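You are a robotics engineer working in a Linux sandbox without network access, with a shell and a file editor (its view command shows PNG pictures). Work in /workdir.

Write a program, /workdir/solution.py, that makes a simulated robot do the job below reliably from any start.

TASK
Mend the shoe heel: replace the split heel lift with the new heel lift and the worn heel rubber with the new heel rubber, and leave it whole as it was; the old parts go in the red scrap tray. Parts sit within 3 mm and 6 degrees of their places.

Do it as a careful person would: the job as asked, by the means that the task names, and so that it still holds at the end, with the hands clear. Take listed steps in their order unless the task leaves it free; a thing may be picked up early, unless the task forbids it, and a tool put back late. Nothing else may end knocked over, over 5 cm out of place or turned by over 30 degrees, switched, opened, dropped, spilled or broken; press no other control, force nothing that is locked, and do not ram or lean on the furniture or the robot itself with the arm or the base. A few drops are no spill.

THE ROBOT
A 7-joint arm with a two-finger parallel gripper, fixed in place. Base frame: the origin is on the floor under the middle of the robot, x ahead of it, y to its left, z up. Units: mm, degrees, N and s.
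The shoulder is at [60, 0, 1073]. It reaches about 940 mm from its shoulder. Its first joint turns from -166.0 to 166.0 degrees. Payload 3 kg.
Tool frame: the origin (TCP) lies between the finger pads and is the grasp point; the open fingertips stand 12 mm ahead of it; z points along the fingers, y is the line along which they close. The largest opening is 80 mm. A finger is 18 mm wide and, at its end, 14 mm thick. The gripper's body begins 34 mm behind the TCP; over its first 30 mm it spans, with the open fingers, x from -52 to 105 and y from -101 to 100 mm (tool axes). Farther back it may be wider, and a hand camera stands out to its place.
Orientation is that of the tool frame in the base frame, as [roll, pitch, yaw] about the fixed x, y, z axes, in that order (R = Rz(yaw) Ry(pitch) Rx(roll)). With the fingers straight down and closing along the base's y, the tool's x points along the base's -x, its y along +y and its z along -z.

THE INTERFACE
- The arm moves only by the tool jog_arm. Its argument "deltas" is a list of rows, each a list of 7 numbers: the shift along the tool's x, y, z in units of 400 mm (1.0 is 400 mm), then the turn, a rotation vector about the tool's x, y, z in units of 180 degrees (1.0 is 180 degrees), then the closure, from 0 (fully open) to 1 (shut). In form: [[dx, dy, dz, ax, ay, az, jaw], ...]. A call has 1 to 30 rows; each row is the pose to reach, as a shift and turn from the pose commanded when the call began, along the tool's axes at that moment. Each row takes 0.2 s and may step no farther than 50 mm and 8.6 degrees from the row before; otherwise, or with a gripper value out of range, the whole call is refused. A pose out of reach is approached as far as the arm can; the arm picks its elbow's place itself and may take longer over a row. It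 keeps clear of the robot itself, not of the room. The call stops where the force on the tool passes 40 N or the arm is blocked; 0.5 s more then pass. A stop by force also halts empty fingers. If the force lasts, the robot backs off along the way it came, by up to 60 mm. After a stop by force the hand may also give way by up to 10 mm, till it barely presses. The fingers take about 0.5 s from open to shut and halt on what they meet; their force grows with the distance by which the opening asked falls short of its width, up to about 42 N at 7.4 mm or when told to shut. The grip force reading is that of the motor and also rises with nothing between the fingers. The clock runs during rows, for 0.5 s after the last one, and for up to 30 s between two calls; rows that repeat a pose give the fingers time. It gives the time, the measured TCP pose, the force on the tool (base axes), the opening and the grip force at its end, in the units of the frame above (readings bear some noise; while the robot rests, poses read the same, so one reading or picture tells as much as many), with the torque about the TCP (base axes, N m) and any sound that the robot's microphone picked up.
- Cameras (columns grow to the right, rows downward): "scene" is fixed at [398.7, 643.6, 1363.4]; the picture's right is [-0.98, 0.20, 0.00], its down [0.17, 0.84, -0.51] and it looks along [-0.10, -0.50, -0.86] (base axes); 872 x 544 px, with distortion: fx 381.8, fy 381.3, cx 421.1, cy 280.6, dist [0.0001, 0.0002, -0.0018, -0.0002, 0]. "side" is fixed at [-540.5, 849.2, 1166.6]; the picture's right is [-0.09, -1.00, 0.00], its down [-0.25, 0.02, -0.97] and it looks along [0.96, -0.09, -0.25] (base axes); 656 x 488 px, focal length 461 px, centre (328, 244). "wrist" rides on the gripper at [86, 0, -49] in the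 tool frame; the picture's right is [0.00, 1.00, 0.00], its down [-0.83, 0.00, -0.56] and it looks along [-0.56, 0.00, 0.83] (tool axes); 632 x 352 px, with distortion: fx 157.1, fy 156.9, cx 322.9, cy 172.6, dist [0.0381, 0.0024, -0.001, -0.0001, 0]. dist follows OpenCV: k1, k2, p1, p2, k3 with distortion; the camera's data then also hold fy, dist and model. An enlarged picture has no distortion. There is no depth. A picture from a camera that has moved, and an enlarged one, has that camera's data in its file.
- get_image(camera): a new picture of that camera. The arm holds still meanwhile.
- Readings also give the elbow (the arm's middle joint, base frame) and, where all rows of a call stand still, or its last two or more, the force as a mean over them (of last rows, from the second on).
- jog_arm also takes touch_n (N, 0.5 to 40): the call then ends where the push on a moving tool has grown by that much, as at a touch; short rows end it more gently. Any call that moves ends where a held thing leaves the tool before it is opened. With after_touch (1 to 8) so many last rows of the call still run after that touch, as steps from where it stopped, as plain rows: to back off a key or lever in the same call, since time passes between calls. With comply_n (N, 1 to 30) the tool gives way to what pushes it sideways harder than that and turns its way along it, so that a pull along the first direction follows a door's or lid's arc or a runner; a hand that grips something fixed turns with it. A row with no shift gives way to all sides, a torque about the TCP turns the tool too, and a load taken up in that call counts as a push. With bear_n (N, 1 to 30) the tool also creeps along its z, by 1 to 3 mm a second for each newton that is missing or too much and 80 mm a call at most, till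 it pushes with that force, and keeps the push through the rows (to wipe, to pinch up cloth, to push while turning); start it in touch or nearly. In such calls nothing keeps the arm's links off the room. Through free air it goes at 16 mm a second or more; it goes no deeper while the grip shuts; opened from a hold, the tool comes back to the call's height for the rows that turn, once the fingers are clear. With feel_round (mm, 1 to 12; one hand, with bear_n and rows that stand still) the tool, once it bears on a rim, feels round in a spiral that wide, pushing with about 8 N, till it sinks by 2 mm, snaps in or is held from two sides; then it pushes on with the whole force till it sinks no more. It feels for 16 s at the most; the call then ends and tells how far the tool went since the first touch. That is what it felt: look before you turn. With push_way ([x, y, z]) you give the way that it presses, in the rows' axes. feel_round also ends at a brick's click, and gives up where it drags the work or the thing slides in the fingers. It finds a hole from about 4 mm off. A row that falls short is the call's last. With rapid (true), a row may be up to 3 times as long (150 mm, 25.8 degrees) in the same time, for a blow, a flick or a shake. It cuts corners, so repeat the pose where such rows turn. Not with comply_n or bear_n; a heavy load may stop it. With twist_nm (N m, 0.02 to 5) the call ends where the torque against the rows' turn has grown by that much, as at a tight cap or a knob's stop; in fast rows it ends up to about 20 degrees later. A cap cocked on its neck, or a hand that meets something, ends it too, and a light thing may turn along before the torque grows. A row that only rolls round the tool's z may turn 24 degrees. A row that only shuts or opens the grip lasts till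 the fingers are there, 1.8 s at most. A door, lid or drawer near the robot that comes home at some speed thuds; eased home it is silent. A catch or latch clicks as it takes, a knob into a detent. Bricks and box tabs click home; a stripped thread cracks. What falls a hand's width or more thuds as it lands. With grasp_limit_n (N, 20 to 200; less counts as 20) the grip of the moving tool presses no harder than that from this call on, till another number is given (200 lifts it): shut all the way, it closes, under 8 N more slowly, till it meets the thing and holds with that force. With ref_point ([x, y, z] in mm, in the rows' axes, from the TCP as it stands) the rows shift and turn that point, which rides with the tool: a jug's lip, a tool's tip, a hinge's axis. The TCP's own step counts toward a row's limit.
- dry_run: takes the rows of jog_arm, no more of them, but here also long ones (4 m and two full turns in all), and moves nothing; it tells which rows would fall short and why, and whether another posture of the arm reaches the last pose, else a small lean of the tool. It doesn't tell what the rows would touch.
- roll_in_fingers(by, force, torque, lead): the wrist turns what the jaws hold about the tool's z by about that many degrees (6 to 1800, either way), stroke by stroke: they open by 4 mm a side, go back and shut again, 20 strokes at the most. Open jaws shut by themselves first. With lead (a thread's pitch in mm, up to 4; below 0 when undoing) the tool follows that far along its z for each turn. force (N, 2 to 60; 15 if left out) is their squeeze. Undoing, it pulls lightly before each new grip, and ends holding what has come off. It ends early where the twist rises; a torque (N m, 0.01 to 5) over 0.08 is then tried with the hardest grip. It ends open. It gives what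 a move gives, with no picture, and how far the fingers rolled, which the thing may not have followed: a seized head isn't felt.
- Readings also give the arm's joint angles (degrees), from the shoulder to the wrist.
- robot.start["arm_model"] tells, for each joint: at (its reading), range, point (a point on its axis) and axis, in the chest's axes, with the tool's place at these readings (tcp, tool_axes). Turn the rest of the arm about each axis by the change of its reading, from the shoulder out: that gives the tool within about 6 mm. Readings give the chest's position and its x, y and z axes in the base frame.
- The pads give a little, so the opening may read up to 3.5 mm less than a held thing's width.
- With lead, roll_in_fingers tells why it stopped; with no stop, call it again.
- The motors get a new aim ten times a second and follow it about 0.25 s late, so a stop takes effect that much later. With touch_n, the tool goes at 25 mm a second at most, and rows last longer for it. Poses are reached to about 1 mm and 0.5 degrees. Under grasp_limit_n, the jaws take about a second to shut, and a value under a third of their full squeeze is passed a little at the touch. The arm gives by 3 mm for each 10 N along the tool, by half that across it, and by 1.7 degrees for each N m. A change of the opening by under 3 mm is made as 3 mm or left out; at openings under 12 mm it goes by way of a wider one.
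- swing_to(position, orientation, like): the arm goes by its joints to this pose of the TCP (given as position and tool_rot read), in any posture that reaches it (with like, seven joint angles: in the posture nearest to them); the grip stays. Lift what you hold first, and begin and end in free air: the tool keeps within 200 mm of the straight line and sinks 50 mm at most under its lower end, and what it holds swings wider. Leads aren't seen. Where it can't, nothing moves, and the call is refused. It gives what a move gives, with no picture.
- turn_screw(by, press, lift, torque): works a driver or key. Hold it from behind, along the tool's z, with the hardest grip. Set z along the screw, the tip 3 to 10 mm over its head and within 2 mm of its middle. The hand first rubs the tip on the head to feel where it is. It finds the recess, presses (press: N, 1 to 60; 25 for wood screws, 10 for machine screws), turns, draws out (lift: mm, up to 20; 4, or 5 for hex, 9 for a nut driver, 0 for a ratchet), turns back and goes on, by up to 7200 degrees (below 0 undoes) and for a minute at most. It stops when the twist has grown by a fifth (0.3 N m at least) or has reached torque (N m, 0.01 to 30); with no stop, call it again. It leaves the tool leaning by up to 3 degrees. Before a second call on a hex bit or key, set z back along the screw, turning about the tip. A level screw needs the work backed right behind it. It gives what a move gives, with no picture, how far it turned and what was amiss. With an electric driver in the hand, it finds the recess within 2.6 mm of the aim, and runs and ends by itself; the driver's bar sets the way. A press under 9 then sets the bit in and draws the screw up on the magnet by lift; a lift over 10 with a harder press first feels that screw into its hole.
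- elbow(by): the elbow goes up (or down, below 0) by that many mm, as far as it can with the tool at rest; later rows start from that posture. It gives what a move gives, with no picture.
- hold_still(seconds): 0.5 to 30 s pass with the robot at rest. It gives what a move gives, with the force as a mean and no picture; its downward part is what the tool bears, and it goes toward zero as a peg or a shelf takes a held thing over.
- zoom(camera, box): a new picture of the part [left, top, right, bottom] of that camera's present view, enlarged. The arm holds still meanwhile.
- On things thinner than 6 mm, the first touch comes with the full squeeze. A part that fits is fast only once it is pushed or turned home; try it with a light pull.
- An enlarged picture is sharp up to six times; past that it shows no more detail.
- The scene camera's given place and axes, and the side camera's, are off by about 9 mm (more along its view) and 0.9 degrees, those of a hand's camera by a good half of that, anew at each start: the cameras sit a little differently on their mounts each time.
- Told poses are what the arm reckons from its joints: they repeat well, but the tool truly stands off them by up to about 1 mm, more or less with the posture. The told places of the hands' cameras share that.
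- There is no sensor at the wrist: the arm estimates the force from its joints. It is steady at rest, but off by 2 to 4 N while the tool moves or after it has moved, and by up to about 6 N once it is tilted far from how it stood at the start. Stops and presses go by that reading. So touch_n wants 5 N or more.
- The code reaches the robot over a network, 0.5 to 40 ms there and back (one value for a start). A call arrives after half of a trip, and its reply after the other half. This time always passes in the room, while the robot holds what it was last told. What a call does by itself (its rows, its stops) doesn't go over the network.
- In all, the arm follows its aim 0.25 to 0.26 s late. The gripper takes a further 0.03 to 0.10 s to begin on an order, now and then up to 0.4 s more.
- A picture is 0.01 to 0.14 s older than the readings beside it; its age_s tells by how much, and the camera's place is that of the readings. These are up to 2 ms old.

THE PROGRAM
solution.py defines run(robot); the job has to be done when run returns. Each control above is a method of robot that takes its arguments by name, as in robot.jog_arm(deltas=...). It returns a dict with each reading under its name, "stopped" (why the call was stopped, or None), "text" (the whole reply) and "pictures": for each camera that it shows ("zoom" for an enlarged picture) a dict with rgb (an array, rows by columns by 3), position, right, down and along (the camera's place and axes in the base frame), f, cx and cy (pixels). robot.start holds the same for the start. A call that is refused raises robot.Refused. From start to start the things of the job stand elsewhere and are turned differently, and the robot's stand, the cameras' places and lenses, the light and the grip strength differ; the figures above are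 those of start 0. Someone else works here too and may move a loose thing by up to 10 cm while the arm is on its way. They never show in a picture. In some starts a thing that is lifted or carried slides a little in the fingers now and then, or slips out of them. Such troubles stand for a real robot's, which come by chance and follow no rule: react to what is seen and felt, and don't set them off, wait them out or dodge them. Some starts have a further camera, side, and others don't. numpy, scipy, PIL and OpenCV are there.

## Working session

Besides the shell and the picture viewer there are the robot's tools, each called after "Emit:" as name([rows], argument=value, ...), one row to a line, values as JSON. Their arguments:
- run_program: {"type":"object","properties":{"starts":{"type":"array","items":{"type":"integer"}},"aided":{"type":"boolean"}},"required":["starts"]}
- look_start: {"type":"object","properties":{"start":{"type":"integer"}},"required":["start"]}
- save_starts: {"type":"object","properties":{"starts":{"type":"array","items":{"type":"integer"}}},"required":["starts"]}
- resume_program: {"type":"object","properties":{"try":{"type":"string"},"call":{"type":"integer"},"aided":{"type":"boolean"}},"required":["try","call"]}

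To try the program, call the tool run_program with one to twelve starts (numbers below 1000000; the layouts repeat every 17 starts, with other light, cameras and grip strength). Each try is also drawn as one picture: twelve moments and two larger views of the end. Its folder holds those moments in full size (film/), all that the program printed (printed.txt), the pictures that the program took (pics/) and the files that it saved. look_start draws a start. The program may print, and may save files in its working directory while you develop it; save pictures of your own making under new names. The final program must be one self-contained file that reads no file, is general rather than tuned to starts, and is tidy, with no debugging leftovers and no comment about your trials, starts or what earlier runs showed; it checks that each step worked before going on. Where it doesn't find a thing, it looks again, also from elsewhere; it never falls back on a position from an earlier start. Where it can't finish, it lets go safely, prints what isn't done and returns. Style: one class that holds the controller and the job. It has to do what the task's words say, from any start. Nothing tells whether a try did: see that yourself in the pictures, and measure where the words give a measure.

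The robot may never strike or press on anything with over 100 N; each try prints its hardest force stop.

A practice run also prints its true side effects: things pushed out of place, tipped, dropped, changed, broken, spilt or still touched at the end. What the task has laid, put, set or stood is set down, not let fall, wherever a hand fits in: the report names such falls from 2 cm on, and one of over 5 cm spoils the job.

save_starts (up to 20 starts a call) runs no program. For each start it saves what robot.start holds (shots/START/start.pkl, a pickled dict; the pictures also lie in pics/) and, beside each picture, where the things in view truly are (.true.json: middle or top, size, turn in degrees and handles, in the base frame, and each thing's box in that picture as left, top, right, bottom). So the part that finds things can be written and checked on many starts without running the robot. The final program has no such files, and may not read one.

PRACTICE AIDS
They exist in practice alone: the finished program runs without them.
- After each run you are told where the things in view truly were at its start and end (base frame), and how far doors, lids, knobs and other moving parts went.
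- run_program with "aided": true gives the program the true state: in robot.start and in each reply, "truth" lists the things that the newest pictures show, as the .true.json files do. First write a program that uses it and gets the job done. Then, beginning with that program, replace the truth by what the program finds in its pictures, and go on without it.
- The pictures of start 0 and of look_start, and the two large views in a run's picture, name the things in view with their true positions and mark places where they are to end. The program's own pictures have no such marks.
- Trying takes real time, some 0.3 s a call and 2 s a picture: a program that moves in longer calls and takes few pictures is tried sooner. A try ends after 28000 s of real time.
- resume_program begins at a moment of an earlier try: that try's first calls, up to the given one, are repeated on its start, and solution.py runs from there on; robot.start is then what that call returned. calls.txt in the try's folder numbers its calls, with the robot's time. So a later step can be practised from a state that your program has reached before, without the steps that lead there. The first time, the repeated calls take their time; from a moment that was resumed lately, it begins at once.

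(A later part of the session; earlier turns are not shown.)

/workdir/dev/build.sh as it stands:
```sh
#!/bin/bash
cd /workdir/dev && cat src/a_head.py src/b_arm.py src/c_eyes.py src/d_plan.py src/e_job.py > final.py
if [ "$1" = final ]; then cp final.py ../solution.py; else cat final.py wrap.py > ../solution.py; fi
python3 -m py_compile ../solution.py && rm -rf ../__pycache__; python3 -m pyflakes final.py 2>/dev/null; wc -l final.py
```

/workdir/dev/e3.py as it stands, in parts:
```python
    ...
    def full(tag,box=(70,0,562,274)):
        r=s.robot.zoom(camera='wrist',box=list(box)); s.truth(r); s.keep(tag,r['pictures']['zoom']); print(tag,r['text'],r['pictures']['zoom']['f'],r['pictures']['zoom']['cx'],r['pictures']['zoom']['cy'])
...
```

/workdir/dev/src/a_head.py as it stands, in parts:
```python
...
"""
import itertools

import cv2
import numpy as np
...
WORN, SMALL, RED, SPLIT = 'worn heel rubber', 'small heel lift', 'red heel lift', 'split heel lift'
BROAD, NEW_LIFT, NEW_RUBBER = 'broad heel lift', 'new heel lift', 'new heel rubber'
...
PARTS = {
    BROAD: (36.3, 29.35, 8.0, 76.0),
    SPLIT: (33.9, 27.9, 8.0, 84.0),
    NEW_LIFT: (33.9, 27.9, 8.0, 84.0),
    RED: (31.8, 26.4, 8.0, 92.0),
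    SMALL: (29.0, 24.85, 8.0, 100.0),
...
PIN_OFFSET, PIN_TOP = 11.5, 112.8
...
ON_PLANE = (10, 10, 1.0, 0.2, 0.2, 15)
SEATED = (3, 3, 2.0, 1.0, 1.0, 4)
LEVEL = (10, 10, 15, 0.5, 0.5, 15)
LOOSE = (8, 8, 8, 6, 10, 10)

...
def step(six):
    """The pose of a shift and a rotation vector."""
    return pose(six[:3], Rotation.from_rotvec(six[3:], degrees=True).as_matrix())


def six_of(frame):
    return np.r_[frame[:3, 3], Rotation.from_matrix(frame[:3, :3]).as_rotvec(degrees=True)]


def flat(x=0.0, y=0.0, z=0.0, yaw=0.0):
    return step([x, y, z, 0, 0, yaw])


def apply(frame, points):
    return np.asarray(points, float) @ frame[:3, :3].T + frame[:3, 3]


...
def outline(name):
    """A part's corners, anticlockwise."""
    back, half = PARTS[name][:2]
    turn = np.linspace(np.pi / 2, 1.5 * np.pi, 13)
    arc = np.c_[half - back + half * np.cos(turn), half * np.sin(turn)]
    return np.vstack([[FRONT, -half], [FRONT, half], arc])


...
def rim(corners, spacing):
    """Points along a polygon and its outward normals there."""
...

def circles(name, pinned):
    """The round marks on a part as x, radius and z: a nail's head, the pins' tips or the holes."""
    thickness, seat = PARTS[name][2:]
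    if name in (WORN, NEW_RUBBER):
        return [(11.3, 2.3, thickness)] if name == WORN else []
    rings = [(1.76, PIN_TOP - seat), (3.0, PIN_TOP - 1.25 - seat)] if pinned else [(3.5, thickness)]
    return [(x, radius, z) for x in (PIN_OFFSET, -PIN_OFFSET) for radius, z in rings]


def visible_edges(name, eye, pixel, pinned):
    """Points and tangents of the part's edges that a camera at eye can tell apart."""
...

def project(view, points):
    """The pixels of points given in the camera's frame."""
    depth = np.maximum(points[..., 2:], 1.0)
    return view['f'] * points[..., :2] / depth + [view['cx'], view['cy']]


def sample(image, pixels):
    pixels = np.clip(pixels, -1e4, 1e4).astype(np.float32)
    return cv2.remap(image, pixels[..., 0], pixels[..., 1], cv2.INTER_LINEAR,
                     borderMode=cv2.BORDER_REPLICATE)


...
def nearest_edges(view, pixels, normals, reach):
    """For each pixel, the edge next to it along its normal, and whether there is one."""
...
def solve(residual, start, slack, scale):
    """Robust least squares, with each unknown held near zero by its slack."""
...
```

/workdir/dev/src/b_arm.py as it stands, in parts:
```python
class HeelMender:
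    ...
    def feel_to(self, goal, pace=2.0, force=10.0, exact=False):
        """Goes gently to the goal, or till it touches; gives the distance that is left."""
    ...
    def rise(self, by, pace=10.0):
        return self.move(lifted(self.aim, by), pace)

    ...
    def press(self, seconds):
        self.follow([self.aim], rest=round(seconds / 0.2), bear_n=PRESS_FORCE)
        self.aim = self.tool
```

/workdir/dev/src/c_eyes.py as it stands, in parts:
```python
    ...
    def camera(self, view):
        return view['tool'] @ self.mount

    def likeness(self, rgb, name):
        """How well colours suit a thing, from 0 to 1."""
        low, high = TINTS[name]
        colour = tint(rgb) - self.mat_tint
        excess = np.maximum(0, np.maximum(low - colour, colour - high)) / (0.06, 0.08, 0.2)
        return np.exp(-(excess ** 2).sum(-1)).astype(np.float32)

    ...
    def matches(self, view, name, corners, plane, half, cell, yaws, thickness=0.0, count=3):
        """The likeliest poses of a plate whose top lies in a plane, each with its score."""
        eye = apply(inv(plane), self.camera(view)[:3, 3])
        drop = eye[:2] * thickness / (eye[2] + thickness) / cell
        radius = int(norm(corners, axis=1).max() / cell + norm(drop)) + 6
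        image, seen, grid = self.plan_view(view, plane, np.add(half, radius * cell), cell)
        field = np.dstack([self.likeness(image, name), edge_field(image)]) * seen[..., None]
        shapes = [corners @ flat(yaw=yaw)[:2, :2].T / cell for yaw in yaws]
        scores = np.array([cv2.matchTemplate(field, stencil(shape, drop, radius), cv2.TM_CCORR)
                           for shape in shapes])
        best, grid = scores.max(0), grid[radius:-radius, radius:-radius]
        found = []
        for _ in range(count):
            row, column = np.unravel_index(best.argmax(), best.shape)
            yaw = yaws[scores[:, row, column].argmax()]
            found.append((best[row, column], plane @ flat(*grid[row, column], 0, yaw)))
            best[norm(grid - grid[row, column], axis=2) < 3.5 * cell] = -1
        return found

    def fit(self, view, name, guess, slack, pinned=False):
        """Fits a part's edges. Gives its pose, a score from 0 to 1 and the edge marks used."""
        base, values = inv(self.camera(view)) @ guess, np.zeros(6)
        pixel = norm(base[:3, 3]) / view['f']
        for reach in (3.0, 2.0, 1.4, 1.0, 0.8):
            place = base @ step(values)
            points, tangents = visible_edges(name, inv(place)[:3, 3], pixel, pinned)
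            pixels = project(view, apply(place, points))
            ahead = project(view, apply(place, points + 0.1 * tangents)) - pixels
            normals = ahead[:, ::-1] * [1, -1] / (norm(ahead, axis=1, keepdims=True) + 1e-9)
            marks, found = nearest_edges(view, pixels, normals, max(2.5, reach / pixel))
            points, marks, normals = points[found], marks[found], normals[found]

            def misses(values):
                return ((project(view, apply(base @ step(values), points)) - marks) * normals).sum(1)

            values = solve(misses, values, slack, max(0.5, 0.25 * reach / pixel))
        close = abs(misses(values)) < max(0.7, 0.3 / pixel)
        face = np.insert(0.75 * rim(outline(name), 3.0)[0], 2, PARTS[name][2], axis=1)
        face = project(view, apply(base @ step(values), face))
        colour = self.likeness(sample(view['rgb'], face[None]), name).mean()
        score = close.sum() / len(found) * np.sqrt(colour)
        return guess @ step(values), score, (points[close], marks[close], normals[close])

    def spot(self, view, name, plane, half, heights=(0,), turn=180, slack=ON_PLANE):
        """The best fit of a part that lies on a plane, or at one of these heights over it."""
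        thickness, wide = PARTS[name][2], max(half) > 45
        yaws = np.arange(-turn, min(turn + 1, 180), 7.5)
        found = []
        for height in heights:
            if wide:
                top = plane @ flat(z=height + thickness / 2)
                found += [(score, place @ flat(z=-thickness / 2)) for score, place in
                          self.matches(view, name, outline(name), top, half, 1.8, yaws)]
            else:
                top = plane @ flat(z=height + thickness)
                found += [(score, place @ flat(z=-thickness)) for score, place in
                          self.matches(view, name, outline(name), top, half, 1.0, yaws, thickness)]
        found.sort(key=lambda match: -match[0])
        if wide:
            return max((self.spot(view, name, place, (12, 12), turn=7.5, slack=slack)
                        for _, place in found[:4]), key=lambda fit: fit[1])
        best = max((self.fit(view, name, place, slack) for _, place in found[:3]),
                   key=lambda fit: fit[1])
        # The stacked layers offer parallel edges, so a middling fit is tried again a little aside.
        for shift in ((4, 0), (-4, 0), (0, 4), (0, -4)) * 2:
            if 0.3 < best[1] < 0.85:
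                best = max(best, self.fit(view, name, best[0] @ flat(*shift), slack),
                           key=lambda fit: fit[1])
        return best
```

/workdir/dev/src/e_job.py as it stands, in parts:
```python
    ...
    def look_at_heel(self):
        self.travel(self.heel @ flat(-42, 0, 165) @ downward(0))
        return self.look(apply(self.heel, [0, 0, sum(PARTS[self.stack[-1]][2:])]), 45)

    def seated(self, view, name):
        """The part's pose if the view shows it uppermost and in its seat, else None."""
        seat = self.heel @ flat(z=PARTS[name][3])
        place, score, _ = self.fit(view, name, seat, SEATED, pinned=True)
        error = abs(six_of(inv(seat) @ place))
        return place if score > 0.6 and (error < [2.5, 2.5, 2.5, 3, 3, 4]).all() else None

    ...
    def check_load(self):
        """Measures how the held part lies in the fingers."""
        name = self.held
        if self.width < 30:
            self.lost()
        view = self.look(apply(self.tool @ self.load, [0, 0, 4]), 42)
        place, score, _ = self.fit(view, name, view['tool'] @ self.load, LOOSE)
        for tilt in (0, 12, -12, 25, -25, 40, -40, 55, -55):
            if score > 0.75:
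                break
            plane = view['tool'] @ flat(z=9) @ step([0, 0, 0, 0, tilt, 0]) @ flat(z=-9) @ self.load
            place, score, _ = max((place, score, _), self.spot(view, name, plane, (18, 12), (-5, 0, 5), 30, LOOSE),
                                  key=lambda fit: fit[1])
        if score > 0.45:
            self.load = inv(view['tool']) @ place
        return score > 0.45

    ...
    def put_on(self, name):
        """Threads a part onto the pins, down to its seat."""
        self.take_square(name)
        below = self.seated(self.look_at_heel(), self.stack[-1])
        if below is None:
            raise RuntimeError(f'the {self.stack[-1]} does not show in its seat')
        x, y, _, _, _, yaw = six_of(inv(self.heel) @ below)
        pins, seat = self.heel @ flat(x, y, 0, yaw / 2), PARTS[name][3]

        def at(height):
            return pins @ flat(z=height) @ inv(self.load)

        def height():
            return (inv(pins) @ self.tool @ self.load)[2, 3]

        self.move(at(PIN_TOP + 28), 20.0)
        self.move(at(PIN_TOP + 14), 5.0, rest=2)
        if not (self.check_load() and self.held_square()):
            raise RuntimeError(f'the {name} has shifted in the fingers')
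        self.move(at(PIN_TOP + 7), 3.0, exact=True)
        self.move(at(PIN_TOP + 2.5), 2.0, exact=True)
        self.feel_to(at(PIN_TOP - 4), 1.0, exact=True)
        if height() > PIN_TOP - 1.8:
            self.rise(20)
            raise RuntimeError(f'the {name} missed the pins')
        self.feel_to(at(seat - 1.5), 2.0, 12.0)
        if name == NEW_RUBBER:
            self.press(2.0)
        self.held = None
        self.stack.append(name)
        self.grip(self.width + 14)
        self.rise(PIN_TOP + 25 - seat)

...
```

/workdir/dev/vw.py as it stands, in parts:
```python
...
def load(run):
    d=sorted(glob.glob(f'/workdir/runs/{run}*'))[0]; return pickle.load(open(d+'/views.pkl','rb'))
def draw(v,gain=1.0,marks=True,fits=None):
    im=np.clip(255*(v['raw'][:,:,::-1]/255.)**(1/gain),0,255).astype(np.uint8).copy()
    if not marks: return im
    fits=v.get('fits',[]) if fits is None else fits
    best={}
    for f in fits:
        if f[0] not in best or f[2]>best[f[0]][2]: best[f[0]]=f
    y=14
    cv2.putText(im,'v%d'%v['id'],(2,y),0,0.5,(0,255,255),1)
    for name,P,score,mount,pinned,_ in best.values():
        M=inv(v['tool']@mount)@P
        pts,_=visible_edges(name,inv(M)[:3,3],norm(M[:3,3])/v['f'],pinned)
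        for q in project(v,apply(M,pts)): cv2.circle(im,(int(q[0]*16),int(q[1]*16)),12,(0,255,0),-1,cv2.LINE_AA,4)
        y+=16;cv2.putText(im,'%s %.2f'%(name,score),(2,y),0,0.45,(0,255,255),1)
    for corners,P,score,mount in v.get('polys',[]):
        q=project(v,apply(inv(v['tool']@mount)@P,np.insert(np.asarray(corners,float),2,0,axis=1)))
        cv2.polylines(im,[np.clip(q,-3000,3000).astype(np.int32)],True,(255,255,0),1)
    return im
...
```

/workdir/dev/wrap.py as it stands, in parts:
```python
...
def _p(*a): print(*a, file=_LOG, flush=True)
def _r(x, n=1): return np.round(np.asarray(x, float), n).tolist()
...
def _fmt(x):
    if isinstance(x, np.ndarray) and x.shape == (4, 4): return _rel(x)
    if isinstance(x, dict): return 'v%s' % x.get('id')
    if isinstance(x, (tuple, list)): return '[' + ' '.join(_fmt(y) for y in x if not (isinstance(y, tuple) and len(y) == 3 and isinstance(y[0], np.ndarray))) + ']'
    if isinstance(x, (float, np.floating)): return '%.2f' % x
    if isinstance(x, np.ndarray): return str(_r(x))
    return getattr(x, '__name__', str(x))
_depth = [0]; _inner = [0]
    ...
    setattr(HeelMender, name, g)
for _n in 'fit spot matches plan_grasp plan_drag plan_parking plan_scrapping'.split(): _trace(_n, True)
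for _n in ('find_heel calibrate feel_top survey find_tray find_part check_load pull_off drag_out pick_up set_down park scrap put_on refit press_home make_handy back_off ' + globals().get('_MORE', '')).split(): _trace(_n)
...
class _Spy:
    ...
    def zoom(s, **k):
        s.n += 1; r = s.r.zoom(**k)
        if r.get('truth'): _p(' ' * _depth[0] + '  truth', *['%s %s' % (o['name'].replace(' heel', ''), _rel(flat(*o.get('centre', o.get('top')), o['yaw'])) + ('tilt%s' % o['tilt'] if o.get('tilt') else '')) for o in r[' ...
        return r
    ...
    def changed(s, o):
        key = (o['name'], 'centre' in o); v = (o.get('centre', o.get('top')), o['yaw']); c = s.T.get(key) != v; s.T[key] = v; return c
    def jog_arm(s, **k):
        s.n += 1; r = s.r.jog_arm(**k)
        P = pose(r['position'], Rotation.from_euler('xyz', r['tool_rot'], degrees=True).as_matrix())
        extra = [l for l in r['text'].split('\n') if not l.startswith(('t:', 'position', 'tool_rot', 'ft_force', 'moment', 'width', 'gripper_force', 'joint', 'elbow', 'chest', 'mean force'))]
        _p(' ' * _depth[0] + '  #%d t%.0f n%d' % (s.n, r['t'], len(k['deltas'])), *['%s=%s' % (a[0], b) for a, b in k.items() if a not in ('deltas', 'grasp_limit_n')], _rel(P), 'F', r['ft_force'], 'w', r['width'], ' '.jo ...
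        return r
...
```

View /workdir/v/a.png

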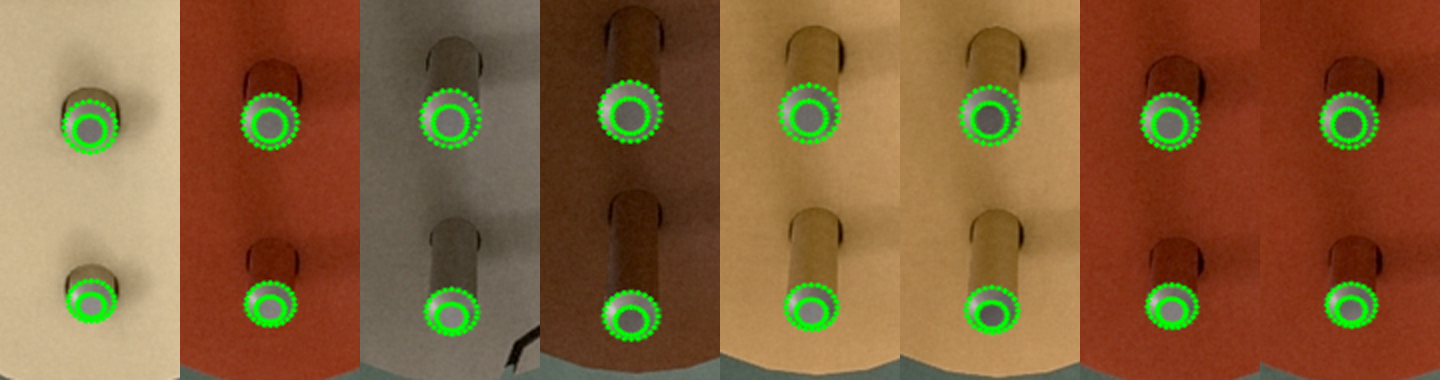

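```bash
cd /workdir/dev && python3 - <<'E'
p='src/a_head.py';s=open(p).read()
a=s.index('def circles(');b=s.index('def project(')
s=s[:a]+'''def rings(circles):
    """Points and tangents of level circles that are given as x, radius and z."""
    turn = np.radians(np.arange(0, 360, 20))
    outward = np.c_[np.cos(turn), np.sin(turn), 0 * turn]
    points = [radius * outward + [x, 0, z] for x, radius, z in circles]
    return np.reshape(points, (-1, 3)), np.tile(np.cross([0, 0, 1], outward), (len(circles), 1))


def pin_edges(eye, pixel):
    """The edges of the pins' chamfered tips, in the heel's frame."""
    return rings([(x, radius, z) for x in (PIN_OFFSET, -PIN_OFFSET)
                  for radius, z in ((1.76, PIN_TOP), (3.0, PIN_TOP - 1.25))])


def part_edges(name, pinned, eye, pixel):
    """Points and tangents of the part's edges that a camera at eye can tell apart."""
    points, normals = rim(outline(name), 1.8)
    thickness = PARTS[name][2]
    top, marks = np.full(len(points), thickness), []
    if name == WORN:
        top -= 0.1 * np.maximum(0, 9.8 - points[:, 0] + 0.52 * points[:, 1])
        marks = [(11.3, 2.3, thickness)]
    elif name != NEW_RUBBER and not pinned:
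        marks = [(x, 3.5, thickness) for x in (PIN_OFFSET, -PIN_OFFSET)]
    wall = ((eye[:2] - points) * normals).sum(1) * top / norm(eye)
    upper = (wall <= 0) | ((wall > 4 * pixel) & (name != NEW_RUBBER))
    tangents = np.c_[-normals[:, 1], normals[:, 0], 0 * top]
    edges = np.vstack([np.c_[points, top, tangents][upper], np.c_[points, 0 * top, tangents][wall > 0],
                       np.hstack(rings(marks))])
    return edges[:, :3], edges[:, 3:]


'''+s[b:]
s=s.replace("import itertools\n","import itertools\nfrom functools import partial\n")
s=s.replace("SEATED = (3, 3, 2.0, 1.0, 1.0, 4)\n","SEATED = (3, 3, 2.0, 1.0, 1.0, 4)\nFIXED = (1, 1, 0.01, 0.01, 0.01, 0.5)\n")
open(p,'w').write(s)

p='src/c_eyes.py';s=open(p).read()
a=s.index('    def fit(');b=s.index('    def spot(')
s=s[:a]+'''    def fit_edges(self, view, edges, guess, slack):
        """Fits a model's edges. Gives its pose, the share of them that was found and those marks."""
        base, values = inv(self.camera(view)) @ guess, np.zeros(6)
        pixel = norm(base[:3, 3]) / view['f']
        for reach in (3.0, 2.0, 1.4, 1.0, 0.8):
            place = base @ step(values)
            points, tangents = edges(inv(place)[:3, 3], pixel)
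            pixels = project(view, apply(place, points))
            ahead = project(view, apply(place, points + 0.1 * tangents)) - pixels
            normals = ahead[:, ::-1] * [1, -1] / (norm(ahead, axis=1, keepdims=True) + 1e-9)
            marks, found = nearest_edges(view, pixels, normals, max(2.5, reach / pixel))
            points, marks, normals = points[found], marks[found], normals[found]

            def misses(values):
                return ((project(view, apply(base @ step(values), points)) - marks) * normals).sum(1)

            values = solve(misses, values, slack, max(0.5, 0.25 * reach / pixel))
        close = abs(misses(values)) < max(0.7, 0.3 / pixel)
        return guess @ step(values), close.sum() / len(found), (points[close], marks[close], normals[close])

    def fit(self, view, name, guess, slack, pinned=False):
        """Fits a part. Gives its pose, a score from 0 to 1 for edges and colour, and the marks."""
        place, share, marks = self.fit_edges(view, partial(part_edges, name, pinned), guess, slack)
        face = np.insert(0.75 * rim(outline(name), 3.0)[0], 2, PARTS[name][2], axis=1)
        face = project(view, apply(inv(self.camera(view)) @ place, face))
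        return place, share * np.sqrt(self.likeness(sample(view['rgb'], face[None]), name).mean()), marks

'''+s[b:]
s=s.replace("drop = eye[:2] * thickness / (eye[2] + thickness) / cell","drop = eye[:2] * thickness / max(eye[2] + thickness, 0.4 * norm(eye)) / cell")
open(p,'w').write(s)

p='src/e_job.py';s=open(p).read()
s=s.replace('''        place, score, _ = self.fit(view, name, view['tool'] @ self.load, LOOSE)
''','''        tool = view['tool']
        if name == NEW_RUBBER:  # The grip squashes it, so it is measured along a stretched y.
            breadth = np.ptp(outline(name) @ self.load[1, :2]) - 0.4
            view['tool'] = tool @ np.diag([1, np.clip(breadth / self.width, 1, 1.1), 1, 1])
        place, score, _ = self.fit(view, name, tool @ self.load, LOOSE)
''')
s=s.replace("plane = view['tool'] @ flat(z=9)","plane = tool @ flat(z=9)").replace("self.load = inv(view['tool']) @ place","self.load = inv(tool) @ place")
s=s.replace('''        below = self.seated(self.look_at_heel(), self.stack[-1])
        if below is None:
            raise RuntimeError(f'the {self.stack[-1]} does not show in its seat')
        x, y, _, _, _, yaw = six_of(inv(self.heel) @ below)
        pins, seat = self.heel @ flat(x, y, 0, yaw / 2), PARTS[name][3]
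''','''        view, seat = self.look_at_heel(), PARTS[name][3]
        if self.seated(view, self.stack[-1]) is None:
            raise RuntimeError(f'the {self.stack[-1]} does not show in its seat')
        pins, share, _ = self.fit_edges(view, pin_edges, self.heel, FIXED)
        pins = pins if share > 0.5 else self.heel
''')
s=s.replace('''        self.feel_to(at(PIN_TOP - 4), 1.0, exact=True)
        if height() > PIN_TOP - 1.8:
            self.rise(20)
            raise RuntimeError(f'the {name} missed the pins')
        self.feel_to(at(seat - 1.5), 2.0, 12.0)
        if name == NEW_RUBBER:
            self.press(2.0)
''','''        self.feel_to(at(PIN_TOP - 4), 1.0, exact=True)
        if height() > PIN_TOP - 0.8:
            self.rise(20)
            raise RuntimeError(f'the {name} missed the pins')
        self.feel_to(at(seat - 1.5), 2.0, 12.0)
        if name == NEW_RUBBER:
            self.press(2.0)
        if height() > seat + 1.8:
            self.rise(PIN_TOP + 20 - height(), 4.0)
            raise RuntimeError(f'the {name} does not go down to its seat')
''')
open(p,'w').write(s)

s=open('vw.py').read()
s=s.replace("pts,_=visible_edges(name,inv(M)[:3,3],norm(M[:3,3])/v['f'],pinned)","pts,_=part_edges(name,pinned,inv(M)[:3,3],norm(M[:3,3])/v['f'])")
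open('vw.py','w').write(s)
s=open('wrap.py').read()
s=s.replace("'fit spot matches","'fit fit_edges spot matches").replace("return getattr(x, '__name__', str(x))","return getattr(x, '__name__', str(x))[:20]").replace("return str(_r(x))","return str(_r(x))[:20]")
s=s.replace("if r.get('truth'): _p(' ' * _depth[0] + '  truth', *[","ch = [").replace("for o in r['truth'] if s.changed(o)])","for o in r.get('truth') or [] if s.changed(o)]\n        if ch: _p(' ' * _depth[0] + '  truth', *ch)")
s=s.replace("' '.join(extra)[:150]","' '.join(extra).replace('the force on the tool changed by as much as was asked', 'touch').split('; the commanded pose')[0][:150]")
s=s.replace("'w', r['width'],","'w', r['width'], 'g', r['gripper_force'],")
open('wrap.py','w').write(s)
E
./build.sh
```

```text
1121 final.py
```

Emit:
run_program(starts=[6,1,2,3], aided=true)

```text
start 6: the program ran to its end; ended at 326 s after 211 calls; force stops 0; side effects: none; picture: runs/007_start6/film.png
truly, at the start (base frame, mm): broad heel lift middle [340.0, 499.0, 820.0], turned -45.0 degrees; new heel lift middle [236.0, 460.0, 744.0], turned 175.0 degrees; red heel lift middle [342.0, 497.0, 836.0], turned -45.0 degrees; small heel lift middle [343.0, 496.0, 844.0], turned -45.0 degrees; new heel rubber middle [202.0, 676.0, 744.0], turned -164.0 degrees; split heel lift middle [341.0, 498.0, 828.0], turned -45.0 degrees; worn heel rubber middle [344.0, 495.0, 853.0], turned -45.0 degrees; red scrap tray top [536.0, 253.0, 744.0], turned -45.0 degrees; red scrap tray middle [536.0, 253.0, 754.0], turned -45.0 degrees; heel leaflet middle [543.0, 590.0, 873.0], turned -50.0 degrees
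truly, at the end (base frame, mm): broad heel lift middle [340.0, 498.0, 820.0], turned -45.0 degrees; new heel lift middle [341.0, 498.0, 828.0], turned -45.0 degrees; red heel lift middle [342.0, 497.0, 836.0], turned -45.0 degrees; small heel lift middle [342.0, 496.0, 844.0], turned -45.0 degrees; new heel rubber middle [344.0, 495.0, 853.0], turned -45.0 degrees; split heel lift middle [510.0, 249.0, 753.0], turned -45.0 degrees; worn heel rubber middle [558.0, 284.0, 748.0], turned -90.0 degrees; red scrap tray top [537.0, 254.0, 744.0], turned -45.0 degrees; heel leaflet middle [543.0, 590.0, 873.0], turned -50.0 degrees; red scrap tray middle [537.0, 254.0, 754.0], turned -45.0 degrees
The heel is mended and the old parts are in the tray.

start 1: the program ran to its end; ended at 212 s after 127 calls; force stops 0; side effects: heel lift is still touched; picture: runs/007_start1/film.png
truly, at the start (base frame, mm): broad heel lift middle [411.0, 569.0, 820.0], turned -45.0 degrees; new heel lift middle [328.0, 661.0, 744.0], turned -66.0 degrees; red heel lift middle [413.0, 567.0, 836.0], turned -45.0 degrees; small heel lift middle [413.0, 567.0, 844.0], turned -45.0 degrees; new heel rubber middle [319.0, 538.0, 744.0], turned 171.0 degrees; split heel lift middle [412.0, 568.0, 828.0], turned -45.0 degrees; worn heel rubber middle [414.0, 566.0, 853.0], turned -45.0 degrees; red scrap tray top [607.0, 324.0, 744.0], turned -45.0 degrees
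truly, at the end (base frame, mm): broad heel lift middle [411.0, 569.0, 820.0], turned -45.0 degrees; new heel lift middle [143.0, 654.0, 925.0], turned -54.0 degrees; red heel lift middle [234.0, 727.0, 744.0], turned -46.0 degrees; small heel lift middle [226.0, 613.0, 744.0], turned -45.0 degrees; new heel rubber middle [319.0, 538.0, 744.0], turned 171.0 degrees; split heel lift middle [582.0, 321.0, 753.0], turned -45.0 degrees; worn heel rubber middle [630.0, 355.0, 748.0], turned -90.0 degrees; red scrap tray top [608.0, 325.0, 744.0], turned -45.0 degrees; heel leaflet middle [526.0, 743.0, 873.0], turned -43.0 degrees
Trying again: no free place on the mat.
Trying again: no free place on the mat.
Trying again: no free place on the mat.
Trying again: no free place on the mat.
Stopped: no free place on the mat. Not done: put on the new heel lift; lay out the new heel rubber; put back the red heel lift; put back the small heel lift; put on the new heel rubber; press the rubber home; check the worn heel rubber; check the split heel lift; check the new heel rubber.

start 2: the program ran to its end; ended at 386 s after 248 calls; force stops 0; side effects: none; picture: runs/007_start2/film.png
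truly, at the start (base frame, mm): broad heel lift middle [411.0, 498.0, 820.0], turned -45.0 degrees; new heel lift middle [273.0, 462.0, 744.0], turned 104.0 degrees; red heel lift middle [413.0, 497.0, 836.0], turned -45.0 degrees; small heel lift middle [413.0, 496.0, 844.0], turned -45.0 degrees; new heel rubber middle [330.0, 533.0, 744.0], turned -74.0 degrees; split heel lift middle [412.0, 498.0, 828.0], turned -45.0 degrees; worn heel rubber middle [414.0, 495.0, 853.0], turned -45.0 degrees; red scrap tray top [607.0, 253.0, 744.0], turned -45.0 degrees; heel leaflet middle [615.0, 571.0, 873.0], turned -42.0 degrees
truly, at the end (base frame, mm): broad heel lift middle [411.0, 498.0, 820.0], turned -45.0 degrees; new heel lift middle [412.0, 497.0, 828.0], turned -45.0 degrees; red heel lift middle [413.0, 496.0, 836.0], turned -45.0 degrees; small heel lift middle [414.0, 496.0, 844.0], turned -45.0 degrees; new heel rubber middle [414.0, 495.0, 853.0], turned -45.0 degrees; split heel lift middle [582.0, 249.0, 753.0], turned -45.0 degrees; worn heel rubber middle [628.0, 280.0, 748.0], turned -91.0 degrees; red scrap tray top [608.0, 254.0, 744.0], turned -45.0 degrees; heel leaflet middle [615.0, 571.0, 873.0], turned -42.0 degrees; red scrap tray middle [608.0, 254.0, 754.0], turned -45.0 degrees
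The heel is mended and the old parts are in the tray.

start 3: the program ran to its end; ended at 504 s after 318 calls; force stops 0; side effects: none; picture: runs/007_start3/film.png
truly, at the start (base frame, mm): broad heel lift middle [340.0, 499.0, 820.0], turned -45.0 degrees; new heel lift middle [337.0, 378.0, 744.0], turned -87.0 degrees; red heel lift middle [342.0, 497.0, 836.0], turned -45.0 degrees; small heel lift middle [343.0, 496.0, 844.0], turned -45.0 degrees; new heel rubber middle [235.0, 555.0, 744.0], turned 85.0 degrees; split heel lift middle [341.0, 498.0, 828.0], turned -45.0 degrees; worn heel rubber middle [344.0, 495.0, 853.0], turned -45.0 degrees; red scrap tray top [536.0, 253.0, 744.0], turned -45.0 degrees; red scrap tray middle [536.0, 253.0, 754.0], turned -45.0 degrees
truly, at the end (base frame, mm): broad heel lift middle [340.0, 498.0, 820.0], turned -45.0 degrees; new heel lift middle [341.0, 497.0, 828.0], turned -45.0 degrees; red heel lift middle [342.0, 496.0, 836.0], turned -45.0 degrees; small heel lift middle [343.0, 496.0, 844.0], turned -45.0 degrees; new heel rubber middle [344.0, 495.0, 853.0], turned -45.0 degrees; split heel lift middle [512.0, 250.0, 757.0], turned -45.0 degrees; worn heel rubber middle [510.0, 235.0, 748.0], turned -90.0 degrees; red scrap tray top [536.0, 253.0, 744.0], turned -45.0 degrees; red scrap tray middle [536.0, 253.0, 754.0], turned -45.0 degrees; heel leaflet middle [500.0, 657.0, 873.0], turned -44.0 degrees
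Trying again: the worn heel rubber is not in sight.
Trying again: the worn heel rubber is not in sight.
Trying again: the worn heel rubber is not in sight.
Trying again: the worn heel rubber is not in sight.
Stopped: the worn heel rubber is not in sight. Not done: check the worn heel rubber; check the split heel lift; check the new heel rubber.
```

```bash
cd /workdir/runs; for r in 007_start6 007_start3; do echo $r; grep -nE "plan_scrap|matches v[0-9]+ tray|truth.*(tray|split|worn)|!!" $r/log.txt | sed 's/\[\[55.*\]\] ->/->/' | cut -c1-230 | sed -n '2,26p'; done; echo; grep -A22 "REFIT new heel rubber" 007_start6/log.txt | head -0; grep -A34 "REFIT new heel rubber" 007_start6/log.txt | sed -n '14,40p' | cut -c1-150; grep -A14 "^PRESS_HOME" 007_start6/log.txt | cut -c1-150; echo; grep -A30 "REFIT new heel lift" 007_start1/log.txt | head -24| cut -c1-190
```

```text
007_start6
32: matches v7 tray [[55.0, -85.0], [55. -> [[1.87 (308.0 -36.0 28.0 y-0.0 p0.0 r0.0)]] 0.2s
33: matches v7 tray [[55.0, -85.0], [55. -> [[1.88 (305.6 -36.0 28.0 y-0.0 p0.0 r0.0)]] 0.1s
49:    truth worn rubber (247.1 -35.9 190.2 y-0.1 p0.0 r0.0)
50:  matches v11 tray [[55.0, -85.0], [55. -> [[1.84 (305.6 -36.0 28.0 y-0.0 p0.0 r0.0)]] 0.1s
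51:  matches v11 tray [[55.0, -85.0], [55. -> [[1.87 (305.6 -36.0 28.0 y-0.0 p0.0 r0.0)]] 0.1s
52: plan_scrapping  -> (300.6 -0.0 4.0 y-45.0 p0.0 r0.0) 0.3s
56:     truth worn rubber (299.5 0.8 78.2 y-45.1 p0.0 r0.0)
74:   truth worn rubber (299.5 0.8 8.2 y-45.1 p0.0 r0.0)
75: matches v13 tray [[55.0, -85.0], [55. -> [[1.74 (305.6 -36.0 28.0 y-0.0 p0.0 r0.0)]] 0.1s
76: matches v13 tray [[55.0, -85.0], [55. -> [[1.68 (305.6 -36.0 28.0 y-0.0 p0.0 r0.0)]] 0.1s
139:    truth split lift (242.9 -35.9 190.2 y-0.1 p0.0 r0.0)
140:  matches v21 tray [[55.0, -85.0], [55. -> [[1.76 (305.6 -36.0 28.0 y-0.0 p0.0 r0.0)]] 0.1s
141:  matches v21 tray [[55.0, -85.0], [55. -> [[1.78 (305.6 -36.0 28.0 y-0.0 p0.0 r0.0)]] 0.1s
142: plan_scrapping  -> (295.6 -56.0 4.0 y-0.0 p0.0 r0.0) 1.4s
146:     truth split lift (290.3 -56.4 77.2 y-0.1 p0.0 r0.0)
156:   truth split lift (290.3 -56.4 13.2 y-0.1 p0.0 r0.0)tilt10 worn rubber (299.5 2.3 8.2 y-45.1 p0.0 r0.0) red scrap tray (305.8 -33.8 4.2 y-0.1 p0.0 r0.0) red scrap tray (305.8 -33.8 14.2 y-0.1 p0.0 r0.0)
157: matches v23 tray [[55.0, -85.0], [55. -> [[1.60 (309.6 -36.0 28.0 y-0.0 p0.0 r0.0)]] 0.1s
158: matches v23 tray [[55.0, -85.0], [55. -> [[1.54 (306.0 -33.6 28.0 y-1.0 p0.0 r0.0)]] 0.1s
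320: matches v46 tray [[55.0, -85.0], [55. -> [[1.57 (306.0 -33.6 28.0 y-1.0 p0.0 r0.0)]] 0.2s
321: matches v46 tray [[55.0, -85.0], [55. -> [[1.54 (306.0 -33.6 28.0 y-0.0 p0.0 r0.0)]] 0.1s
325: matches v47 tray [[55.0, -85.0], [55. -> [[1.58 (306.0 -33.6 28.0 y-0.0 p0.0 r0.0)]] 0.1s
326: matches v47 tray [[55.0, -85.0], [55. -> [[1.53 (306.0 -34.8 28.0 y-0.0 p0.0 r0.0)]] 0.1s
007_start3
33: matches v7 tray [[55.0, -85.0], [55. -> [[1.87 (308.0 -36.0 28.0 y0.0 p0.0 r0.0)]] 0.2s
34: matches v7 tray [[55.0, -85.0], [55. -> [[1.89 (306.8 -36.0 28.0 y0.0 p0.0 r0.0)]] 0.1s
50:    truth worn rubber (248.4 -35.5 192.0 y-0.3 p0.0 r0.0)
51:  matches v11 tray [[55.0, -85.0], [55. -> [[1.85 (306.8 -36.0 28.0 y0.0 p0.0 r0.0)]] 0.1s
52:  matches v11 tray [[55.0, -85.0], [55. -> [[1.87 (305.6 -36.0 28.0 y0.0 p0.0 r0.0)]] 0.1s
53: plan_scrapping  -> (300.6 -68.0 4.0 y-45.0 p0.0 r0.0) 0.4s
57:     truth worn rubber (299.1 -66.9 79.0 y-45.3 p0.0 r0.0)tilt1
75:   truth worn rubber (299.8 -67.6 8.0 y-45.3 p0.0 r0.0)
76: matches v13 tray [[55.0, -85.0], [55. -> [[1.74 (305.6 -36.0 28.0 y0.0 p0.0 r0.0)]] 0.1s
77: matches v13 tray [[55.0, -85.0], [55. -> [[1.67 (304.4 -37.2 28.0 y0.0 p0.0 r0.0)]] 0.1s
140:    truth split lift (242.0 -37.6 189.0 y-0.3 p0.0 r0.0)
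141:  matches v21 tray [[55.0, -85.0], [55. -> [[1.77 (308.4 -37.2 28.0 y0.0 p0.0 r0.0)]] 0.1s
142:  matches v21 tray [[55.0, -85.0], [55. -> [[1.77 (306.0 -36.0 28.0 y0.0 p0.0 r0.0)]] 0.1s
143: plan_scrapping  -> (296.0 -56.0 4.0 y0.0 p0.0 r0.0) 1.3s
147:     truth split lift (290.7 -55.5 77.0 y-0.3 p0.0 r0.0)
157:   truth split lift (290.7 -55.5 17.0 y-0.3 p0.0 r0.0)
158: matches v23 tray [[55.0, -85.0], [55. -> [[1.64 (306.0 -36.0 28.0 y0.0 p0.0 r0.0)]] 0.1s
159: matches v23 tray [[55.0, -85.0], [55. -> [[1.61 (304.8 -36.0 28.0 y0.0 p0.0 r0.0)]] 0.1s
374: matches v54 tray [[55.0, -85.0], [55. -> [[1.67 (308.8 -36.0 28.0 y0.0 p0.0 r0.0)]] 0.1s
375: matches v54 tray [[55.0, -85.0], [55. -> [[1.61 (305.2 -36.0 28.0 y-1.0 p0.0 r0.0)]] 0.1s
394:  !! the worn heel rubber is not in sight
395: !! the worn heel rubber is not in sight
416:   !! the worn heel rubber is not in sight
417:  !! the worn heel rubber is not in sight
418: !! the worn heel rubber is not in sight

    fit v42 new heel rubber (-228.5 26.3 70.0 y-119.6 p0.3 r0.4) -> [(-228.5 26.1 70.0 y-119.8 p0.5 r0.5) 0.86] 0.0s
    load [0.8, 0.3, 0.5, 0.1, -0.5, -0.3]
    #181 t284 n18 (-42.7 -0.3 165.0 y-0.3 p0.0 r0.2) F [-0.6, 1.9, -0.9] w 44.3 g 39.1 
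    truth new rubber (-45.6 -0.2 156.2 y-0.1 p0.0 r0.0)
  fit v43 small heel lift (-0.0 0.0 100.0 y-0.0 p0.0 r0.0) -> [(0.5 -0.5 100.3 y0.0 p-0.0 r-0.1) 1.00] 0.0s
  fit_edges v43 pin_edges (-0.0 0.0 0.0 y-0.0 p0.0 r0.0) -> [(0.2 0.0 -0.0 y0.1 p0.0 r-0.0) 0.89] 0.0s
    #183 t285 n3 (1.7 -0.8 154.4 y0.3 p-0.6 r0.0) F [-0.8, 0.9, -0.3] w 44.3 g 39.4 
    #184 t287 n5 (2.1 -0.4 140.8 y0.3 p-0.5 r0.1) F [0.2, 0.3, -0.4] w 45.9 g 45.2 
  CHECK_LOAD 
     truth new rubber (-1.7 -0.3 132.2 y-0.1 p0.0 r0.0)
   fit v44 new heel rubber (0.5 -0.2 126.7 y0.1 p-0.0 r-0.0) -> [(0.6 -0.3 126.8 y0.1 p0.0 r-0.1) 0.96] 0.0s
   load [0.9, 0.2, 0.6, 0.1, -0.6, -0.2]
    #186 t288 n3 (0.6 0.2 132.9 y0.3 p-0.5 r0.0) F [0.8, 0.4, -0.2] w 46.2 g 44.7 
    #187 t289 n3 (1.7 -0.8 128.5 y0.3 p-0.5 r0.1) F [-0.1, 1.4, -2.0] w 46.2 g 44.9 
    #188 t291 n7 t=10.0 (1.7 0.0 123.2 y0.3 p-0.5 r0.1) F [0.7, 0.5, 0.6] w 46.2 g 45.0 
    #189 t292 n2 t=12.0 (1.6 0.4 123.0 y0.3 p-0.4 r0.0) F [0.2, -0.3, 6.0] w 46.2 g 44.8 
    #190 t294 n11 b=30 (1.6 0.1 122.0 y0.2 p-0.4 r0.1) F [-3.5, -8.8, 28.6] w 46.2 g 44.6 heard: snap
    #191 t296 n3 (1.7 0.0 122.0 y0.2 p-0.4 r0.1) F [0.6, 0.1, -0.4] w 60.2 g 0.0 
    #192 t298 n3 (1.8 0.0 139.0 y0.2 p-0.4 r0.1) F [0.0, 0.3, -1.1] w 60.2 g 0.0 
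   #193 t299 n7 (-41.9 0.1 165.1 y0.2 p-0.4 r0.1) F [0.7, 0.1, -0.6] w 60.2 g 0.0 
   truth new rubber (-1.0 0.4 113.2 y-0.1 p0.0 r0.0)
 fit v45 new heel rubber (-0.0 0.0 108.0 y-0.0 p0.0 r0.0) -> [(0.3 0.1 108.6 y0.0 p0.4 r-0.1) 0.99] 0.0s
--
REFIT new heel rubber
   #209 t325 n11 (-42.3 -0.5 165.4 y0.1 p0.1 r-0.2) F [1.2, -0.1, -0.3] w 79.9 g 0.0 
 fit v49 new heel rubber (-0.0 0.0 108.0 y-0.0 p0.0 r0.0) -> [(0.4 0.1 108.4 y0.1 p0.3 r-0.2) 1.00] 0.0s
  #211 t326 n4 (-42.3 -0.4 244.8 y0.0 p0.1 r-0.1) F [0.4, 1.6, -1.9] w 79.9 g 0.0 
PRESS_HOME 
 FEEL_TOP 0 4
    #195 t302 n3 (-41.9 0.1 165.1 y0.2 p-0.4 r0.1) F [0.6, 0.0, -0.8] w 0.0 g 5.5 
    #196 t303 n5 (0.1 -0.6 138.5 y0.2 p-0.5 r0.1) F [-0.2, 0.5, -1.6] w 0.0 g 5.1 
    #197 t305 n8 t=9 (0.2 -0.2 129.8 y-0.2 p-0.1 r-0.0) F [1.3, -0.2, 1.3] w 0.0 g 5.0 stopped in row 5: touch
    #198 t306 n1 (-0.5 0.1 134.5 y-0.2 p-0.2 r-0.1) F [1.3, 0.1, -0.8] w 0.0 g 5.3 
    #199 t308 n18 t=9 (-0.1 0.1 129.8 y-0.2 p-0.1 r-0.0) F [0.6, 0.0, 1.2] w 0.0 g 5.4 stopped in row 9: touch
   #200 t311 n11 b=30 (-0.0 0.2 129.6 y-0.2 p0.0 r-0.1) F [-3.7, -10.0, 31.8] w 0.0 g 5.7 
   #201 t312 n4 (-0.2 -0.5 151.9 y-0.2 p-0.1 r-0.0) F [1.1, 1.2, -1.1] w 0.0 g 5.0 
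   #202 t314 n3 (-0.5 0.4 152.2 y-0.2 p0.0 r0.2) F [-0.3, -0.5, -0.5] w 79.9 g 0.1 
SCRAP worn heel rubber
   #203 t317 n13 (251.3 -32.4 129.4 y0.1 p0.1 r-0.2) F [0.0, -0.3, -0.5] w 79.9 g 0.0 
 matches v46 tray [[55.0, -85.0], [55. -> [[1.57 (306.0 -33.6 28.0 y-1.0 p0.0 r0.0)]] 0.2s
 matches v46 tray [[55.0, -85.0], [55. -> [[1.54 (306.0 -33.6 28.0 y-0.0 p0.0 r0.0)]] 0.1s
 spot v46 worn heel rubber (306.0 -33.6 4.0 y-0.0 p0.0 r0.0) -> [(300.9 1.3 3.9 y-44.8 p0.0 r0.0) 0.84] 0.8s

REFIT new heel lift
 PUT_ON new heel lift
  PICK_UP new heel lift
   plan_grasp new heel lift (-124.8 3.7 -0.5 y-20.2 p0.0 r-0.0) -> [(-121.9 4.4 83.5 y-38.2 p0.0 r0.0) (-121.9 4.4 13.5 y-38.2 p0.0 r0.0) 80.00] 0.2s
     #105 t170 n3 (241.5 -54.2 189.8 y0.1 p-0.1 r0.2) F [-0.9, -0.8, -0.4] w 79.7 g 0.0 
     #106 t175 n20 (-121.8 3.6 83.4 y-38.0 p-0.1 r0.1) F [-1.1, -0.6, 1.6] w 79.7 g 0.0 
   spot v25 new heel lift (-124.8 3.7 -0.5 y-20.2 p0.0 r-0.0) -> [(-124.9 4.4 -0.3 y-20.6 p0.0 r-0.0) 0.80] 0.3s
     #108 t178 n12 t=10.0 (-122.0 4.9 26.2 y-38.5 p-0.1 r0.1) F [-0.4, -0.8, 0.6] w 79.7 g 0.2 
     #109 t180 n7 t=10.0 (-121.9 4.5 14.2 y-38.5 p-0.1 r0.1) F [-0.5, 0.6, 0.4] w 79.7 g 0.1 
     #110 t181 n3 (-121.9 4.4 14.2 y-38.5 p-0.1 r0.2) F [-0.3, 0.5, 1.2] w 58.1 g 38.6 
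     #111 t183 n9 (-122.3 4.5 83.2 y-38.4 p0.2 r-0.1) F [-0.8, -0.1, -0.2] w 58.1 g 38.9 
   CHECK_LOAD 
      truth new lift (-126.7 5.7 73.0 y-26.0 p0.0 r0.0)tilt1
    fit v26 new heel lift (-125.3 4.8 69.1 y-20.5 p0.3 r0.1) -> [(-123.3 3.9 69.2 y-25.5 p0.7 r0.2) 0.47] 0.0s
    spot v26 new heel lift (-125.3 4.8 69.1 y-20.5 p0.3 r0.1) -> [(-123.3 3.9 69.2 y-25.5 p0.7 r0.3) 0.48] 0.4s
    spot v26 new heel lift (-124.4 4.1 68.8 y-20.1 p11.7 r-3.5) -> [(-139.1 13.6 65.3 y-32.0 p12.4 r1.2) 0.19] 0.2s
    spot v26 new heel lift (-126.2 5.5 69.7 y-20.2 p-11.1 r3.8) -> [(-123.9 4.5 71.6 y-26.4 p-7.9 r1.7) 0.17] 0.2s
    spot v26 new heel lift (-123.4 3.2 68.7 y-18.8 p24.1 r-7.3) -> [(-118.3 0.4 65.8 y-20.8 p20.8 r-3.8) 0.12] 0.2s
    spot v26 new heel lift (-127.0 6.1 70.6 y-18.9 p-23.4 r7.6) -> [(-125.4 6.5 76.9 y-30.0 p-21.0 r8.7) 0.13] 0.2s
    spot v26 new heel lift (-122.2 2.3 68.9 y-15.5 p38.0 r-11.2) -> [(-120.4 8.4 73.2 y25.9 p19.3 r-32.8) 0.12] 0.2s
    spot v26 new heel lift (-127.7 6.6 71.9 y-15.7 p-37.4 r11.5) -> [(-122.9 4.9 78.2 y-26.3 p-35.7 r9.4) 0.09] 0.2s
    spot v26 new heel lift (-121.1 1.4 69.6 y-8.9 p51.5 r-14.4) -> [(-122.4 3.7 73.4 y-55.0 p54.9 r6.1) 0.16] 0.2s
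    spot v26 new heel lift (-128.1 6.9 73.3 y-9.2 p-50.9 r14.7) -> [(-132.0 5.0 69.2 y-24.2 p-44.3 r7.3) 0.08] 0.2s
    load [1.9, -1.2, -0.4, 0.3, -0.5, 12.9]
```

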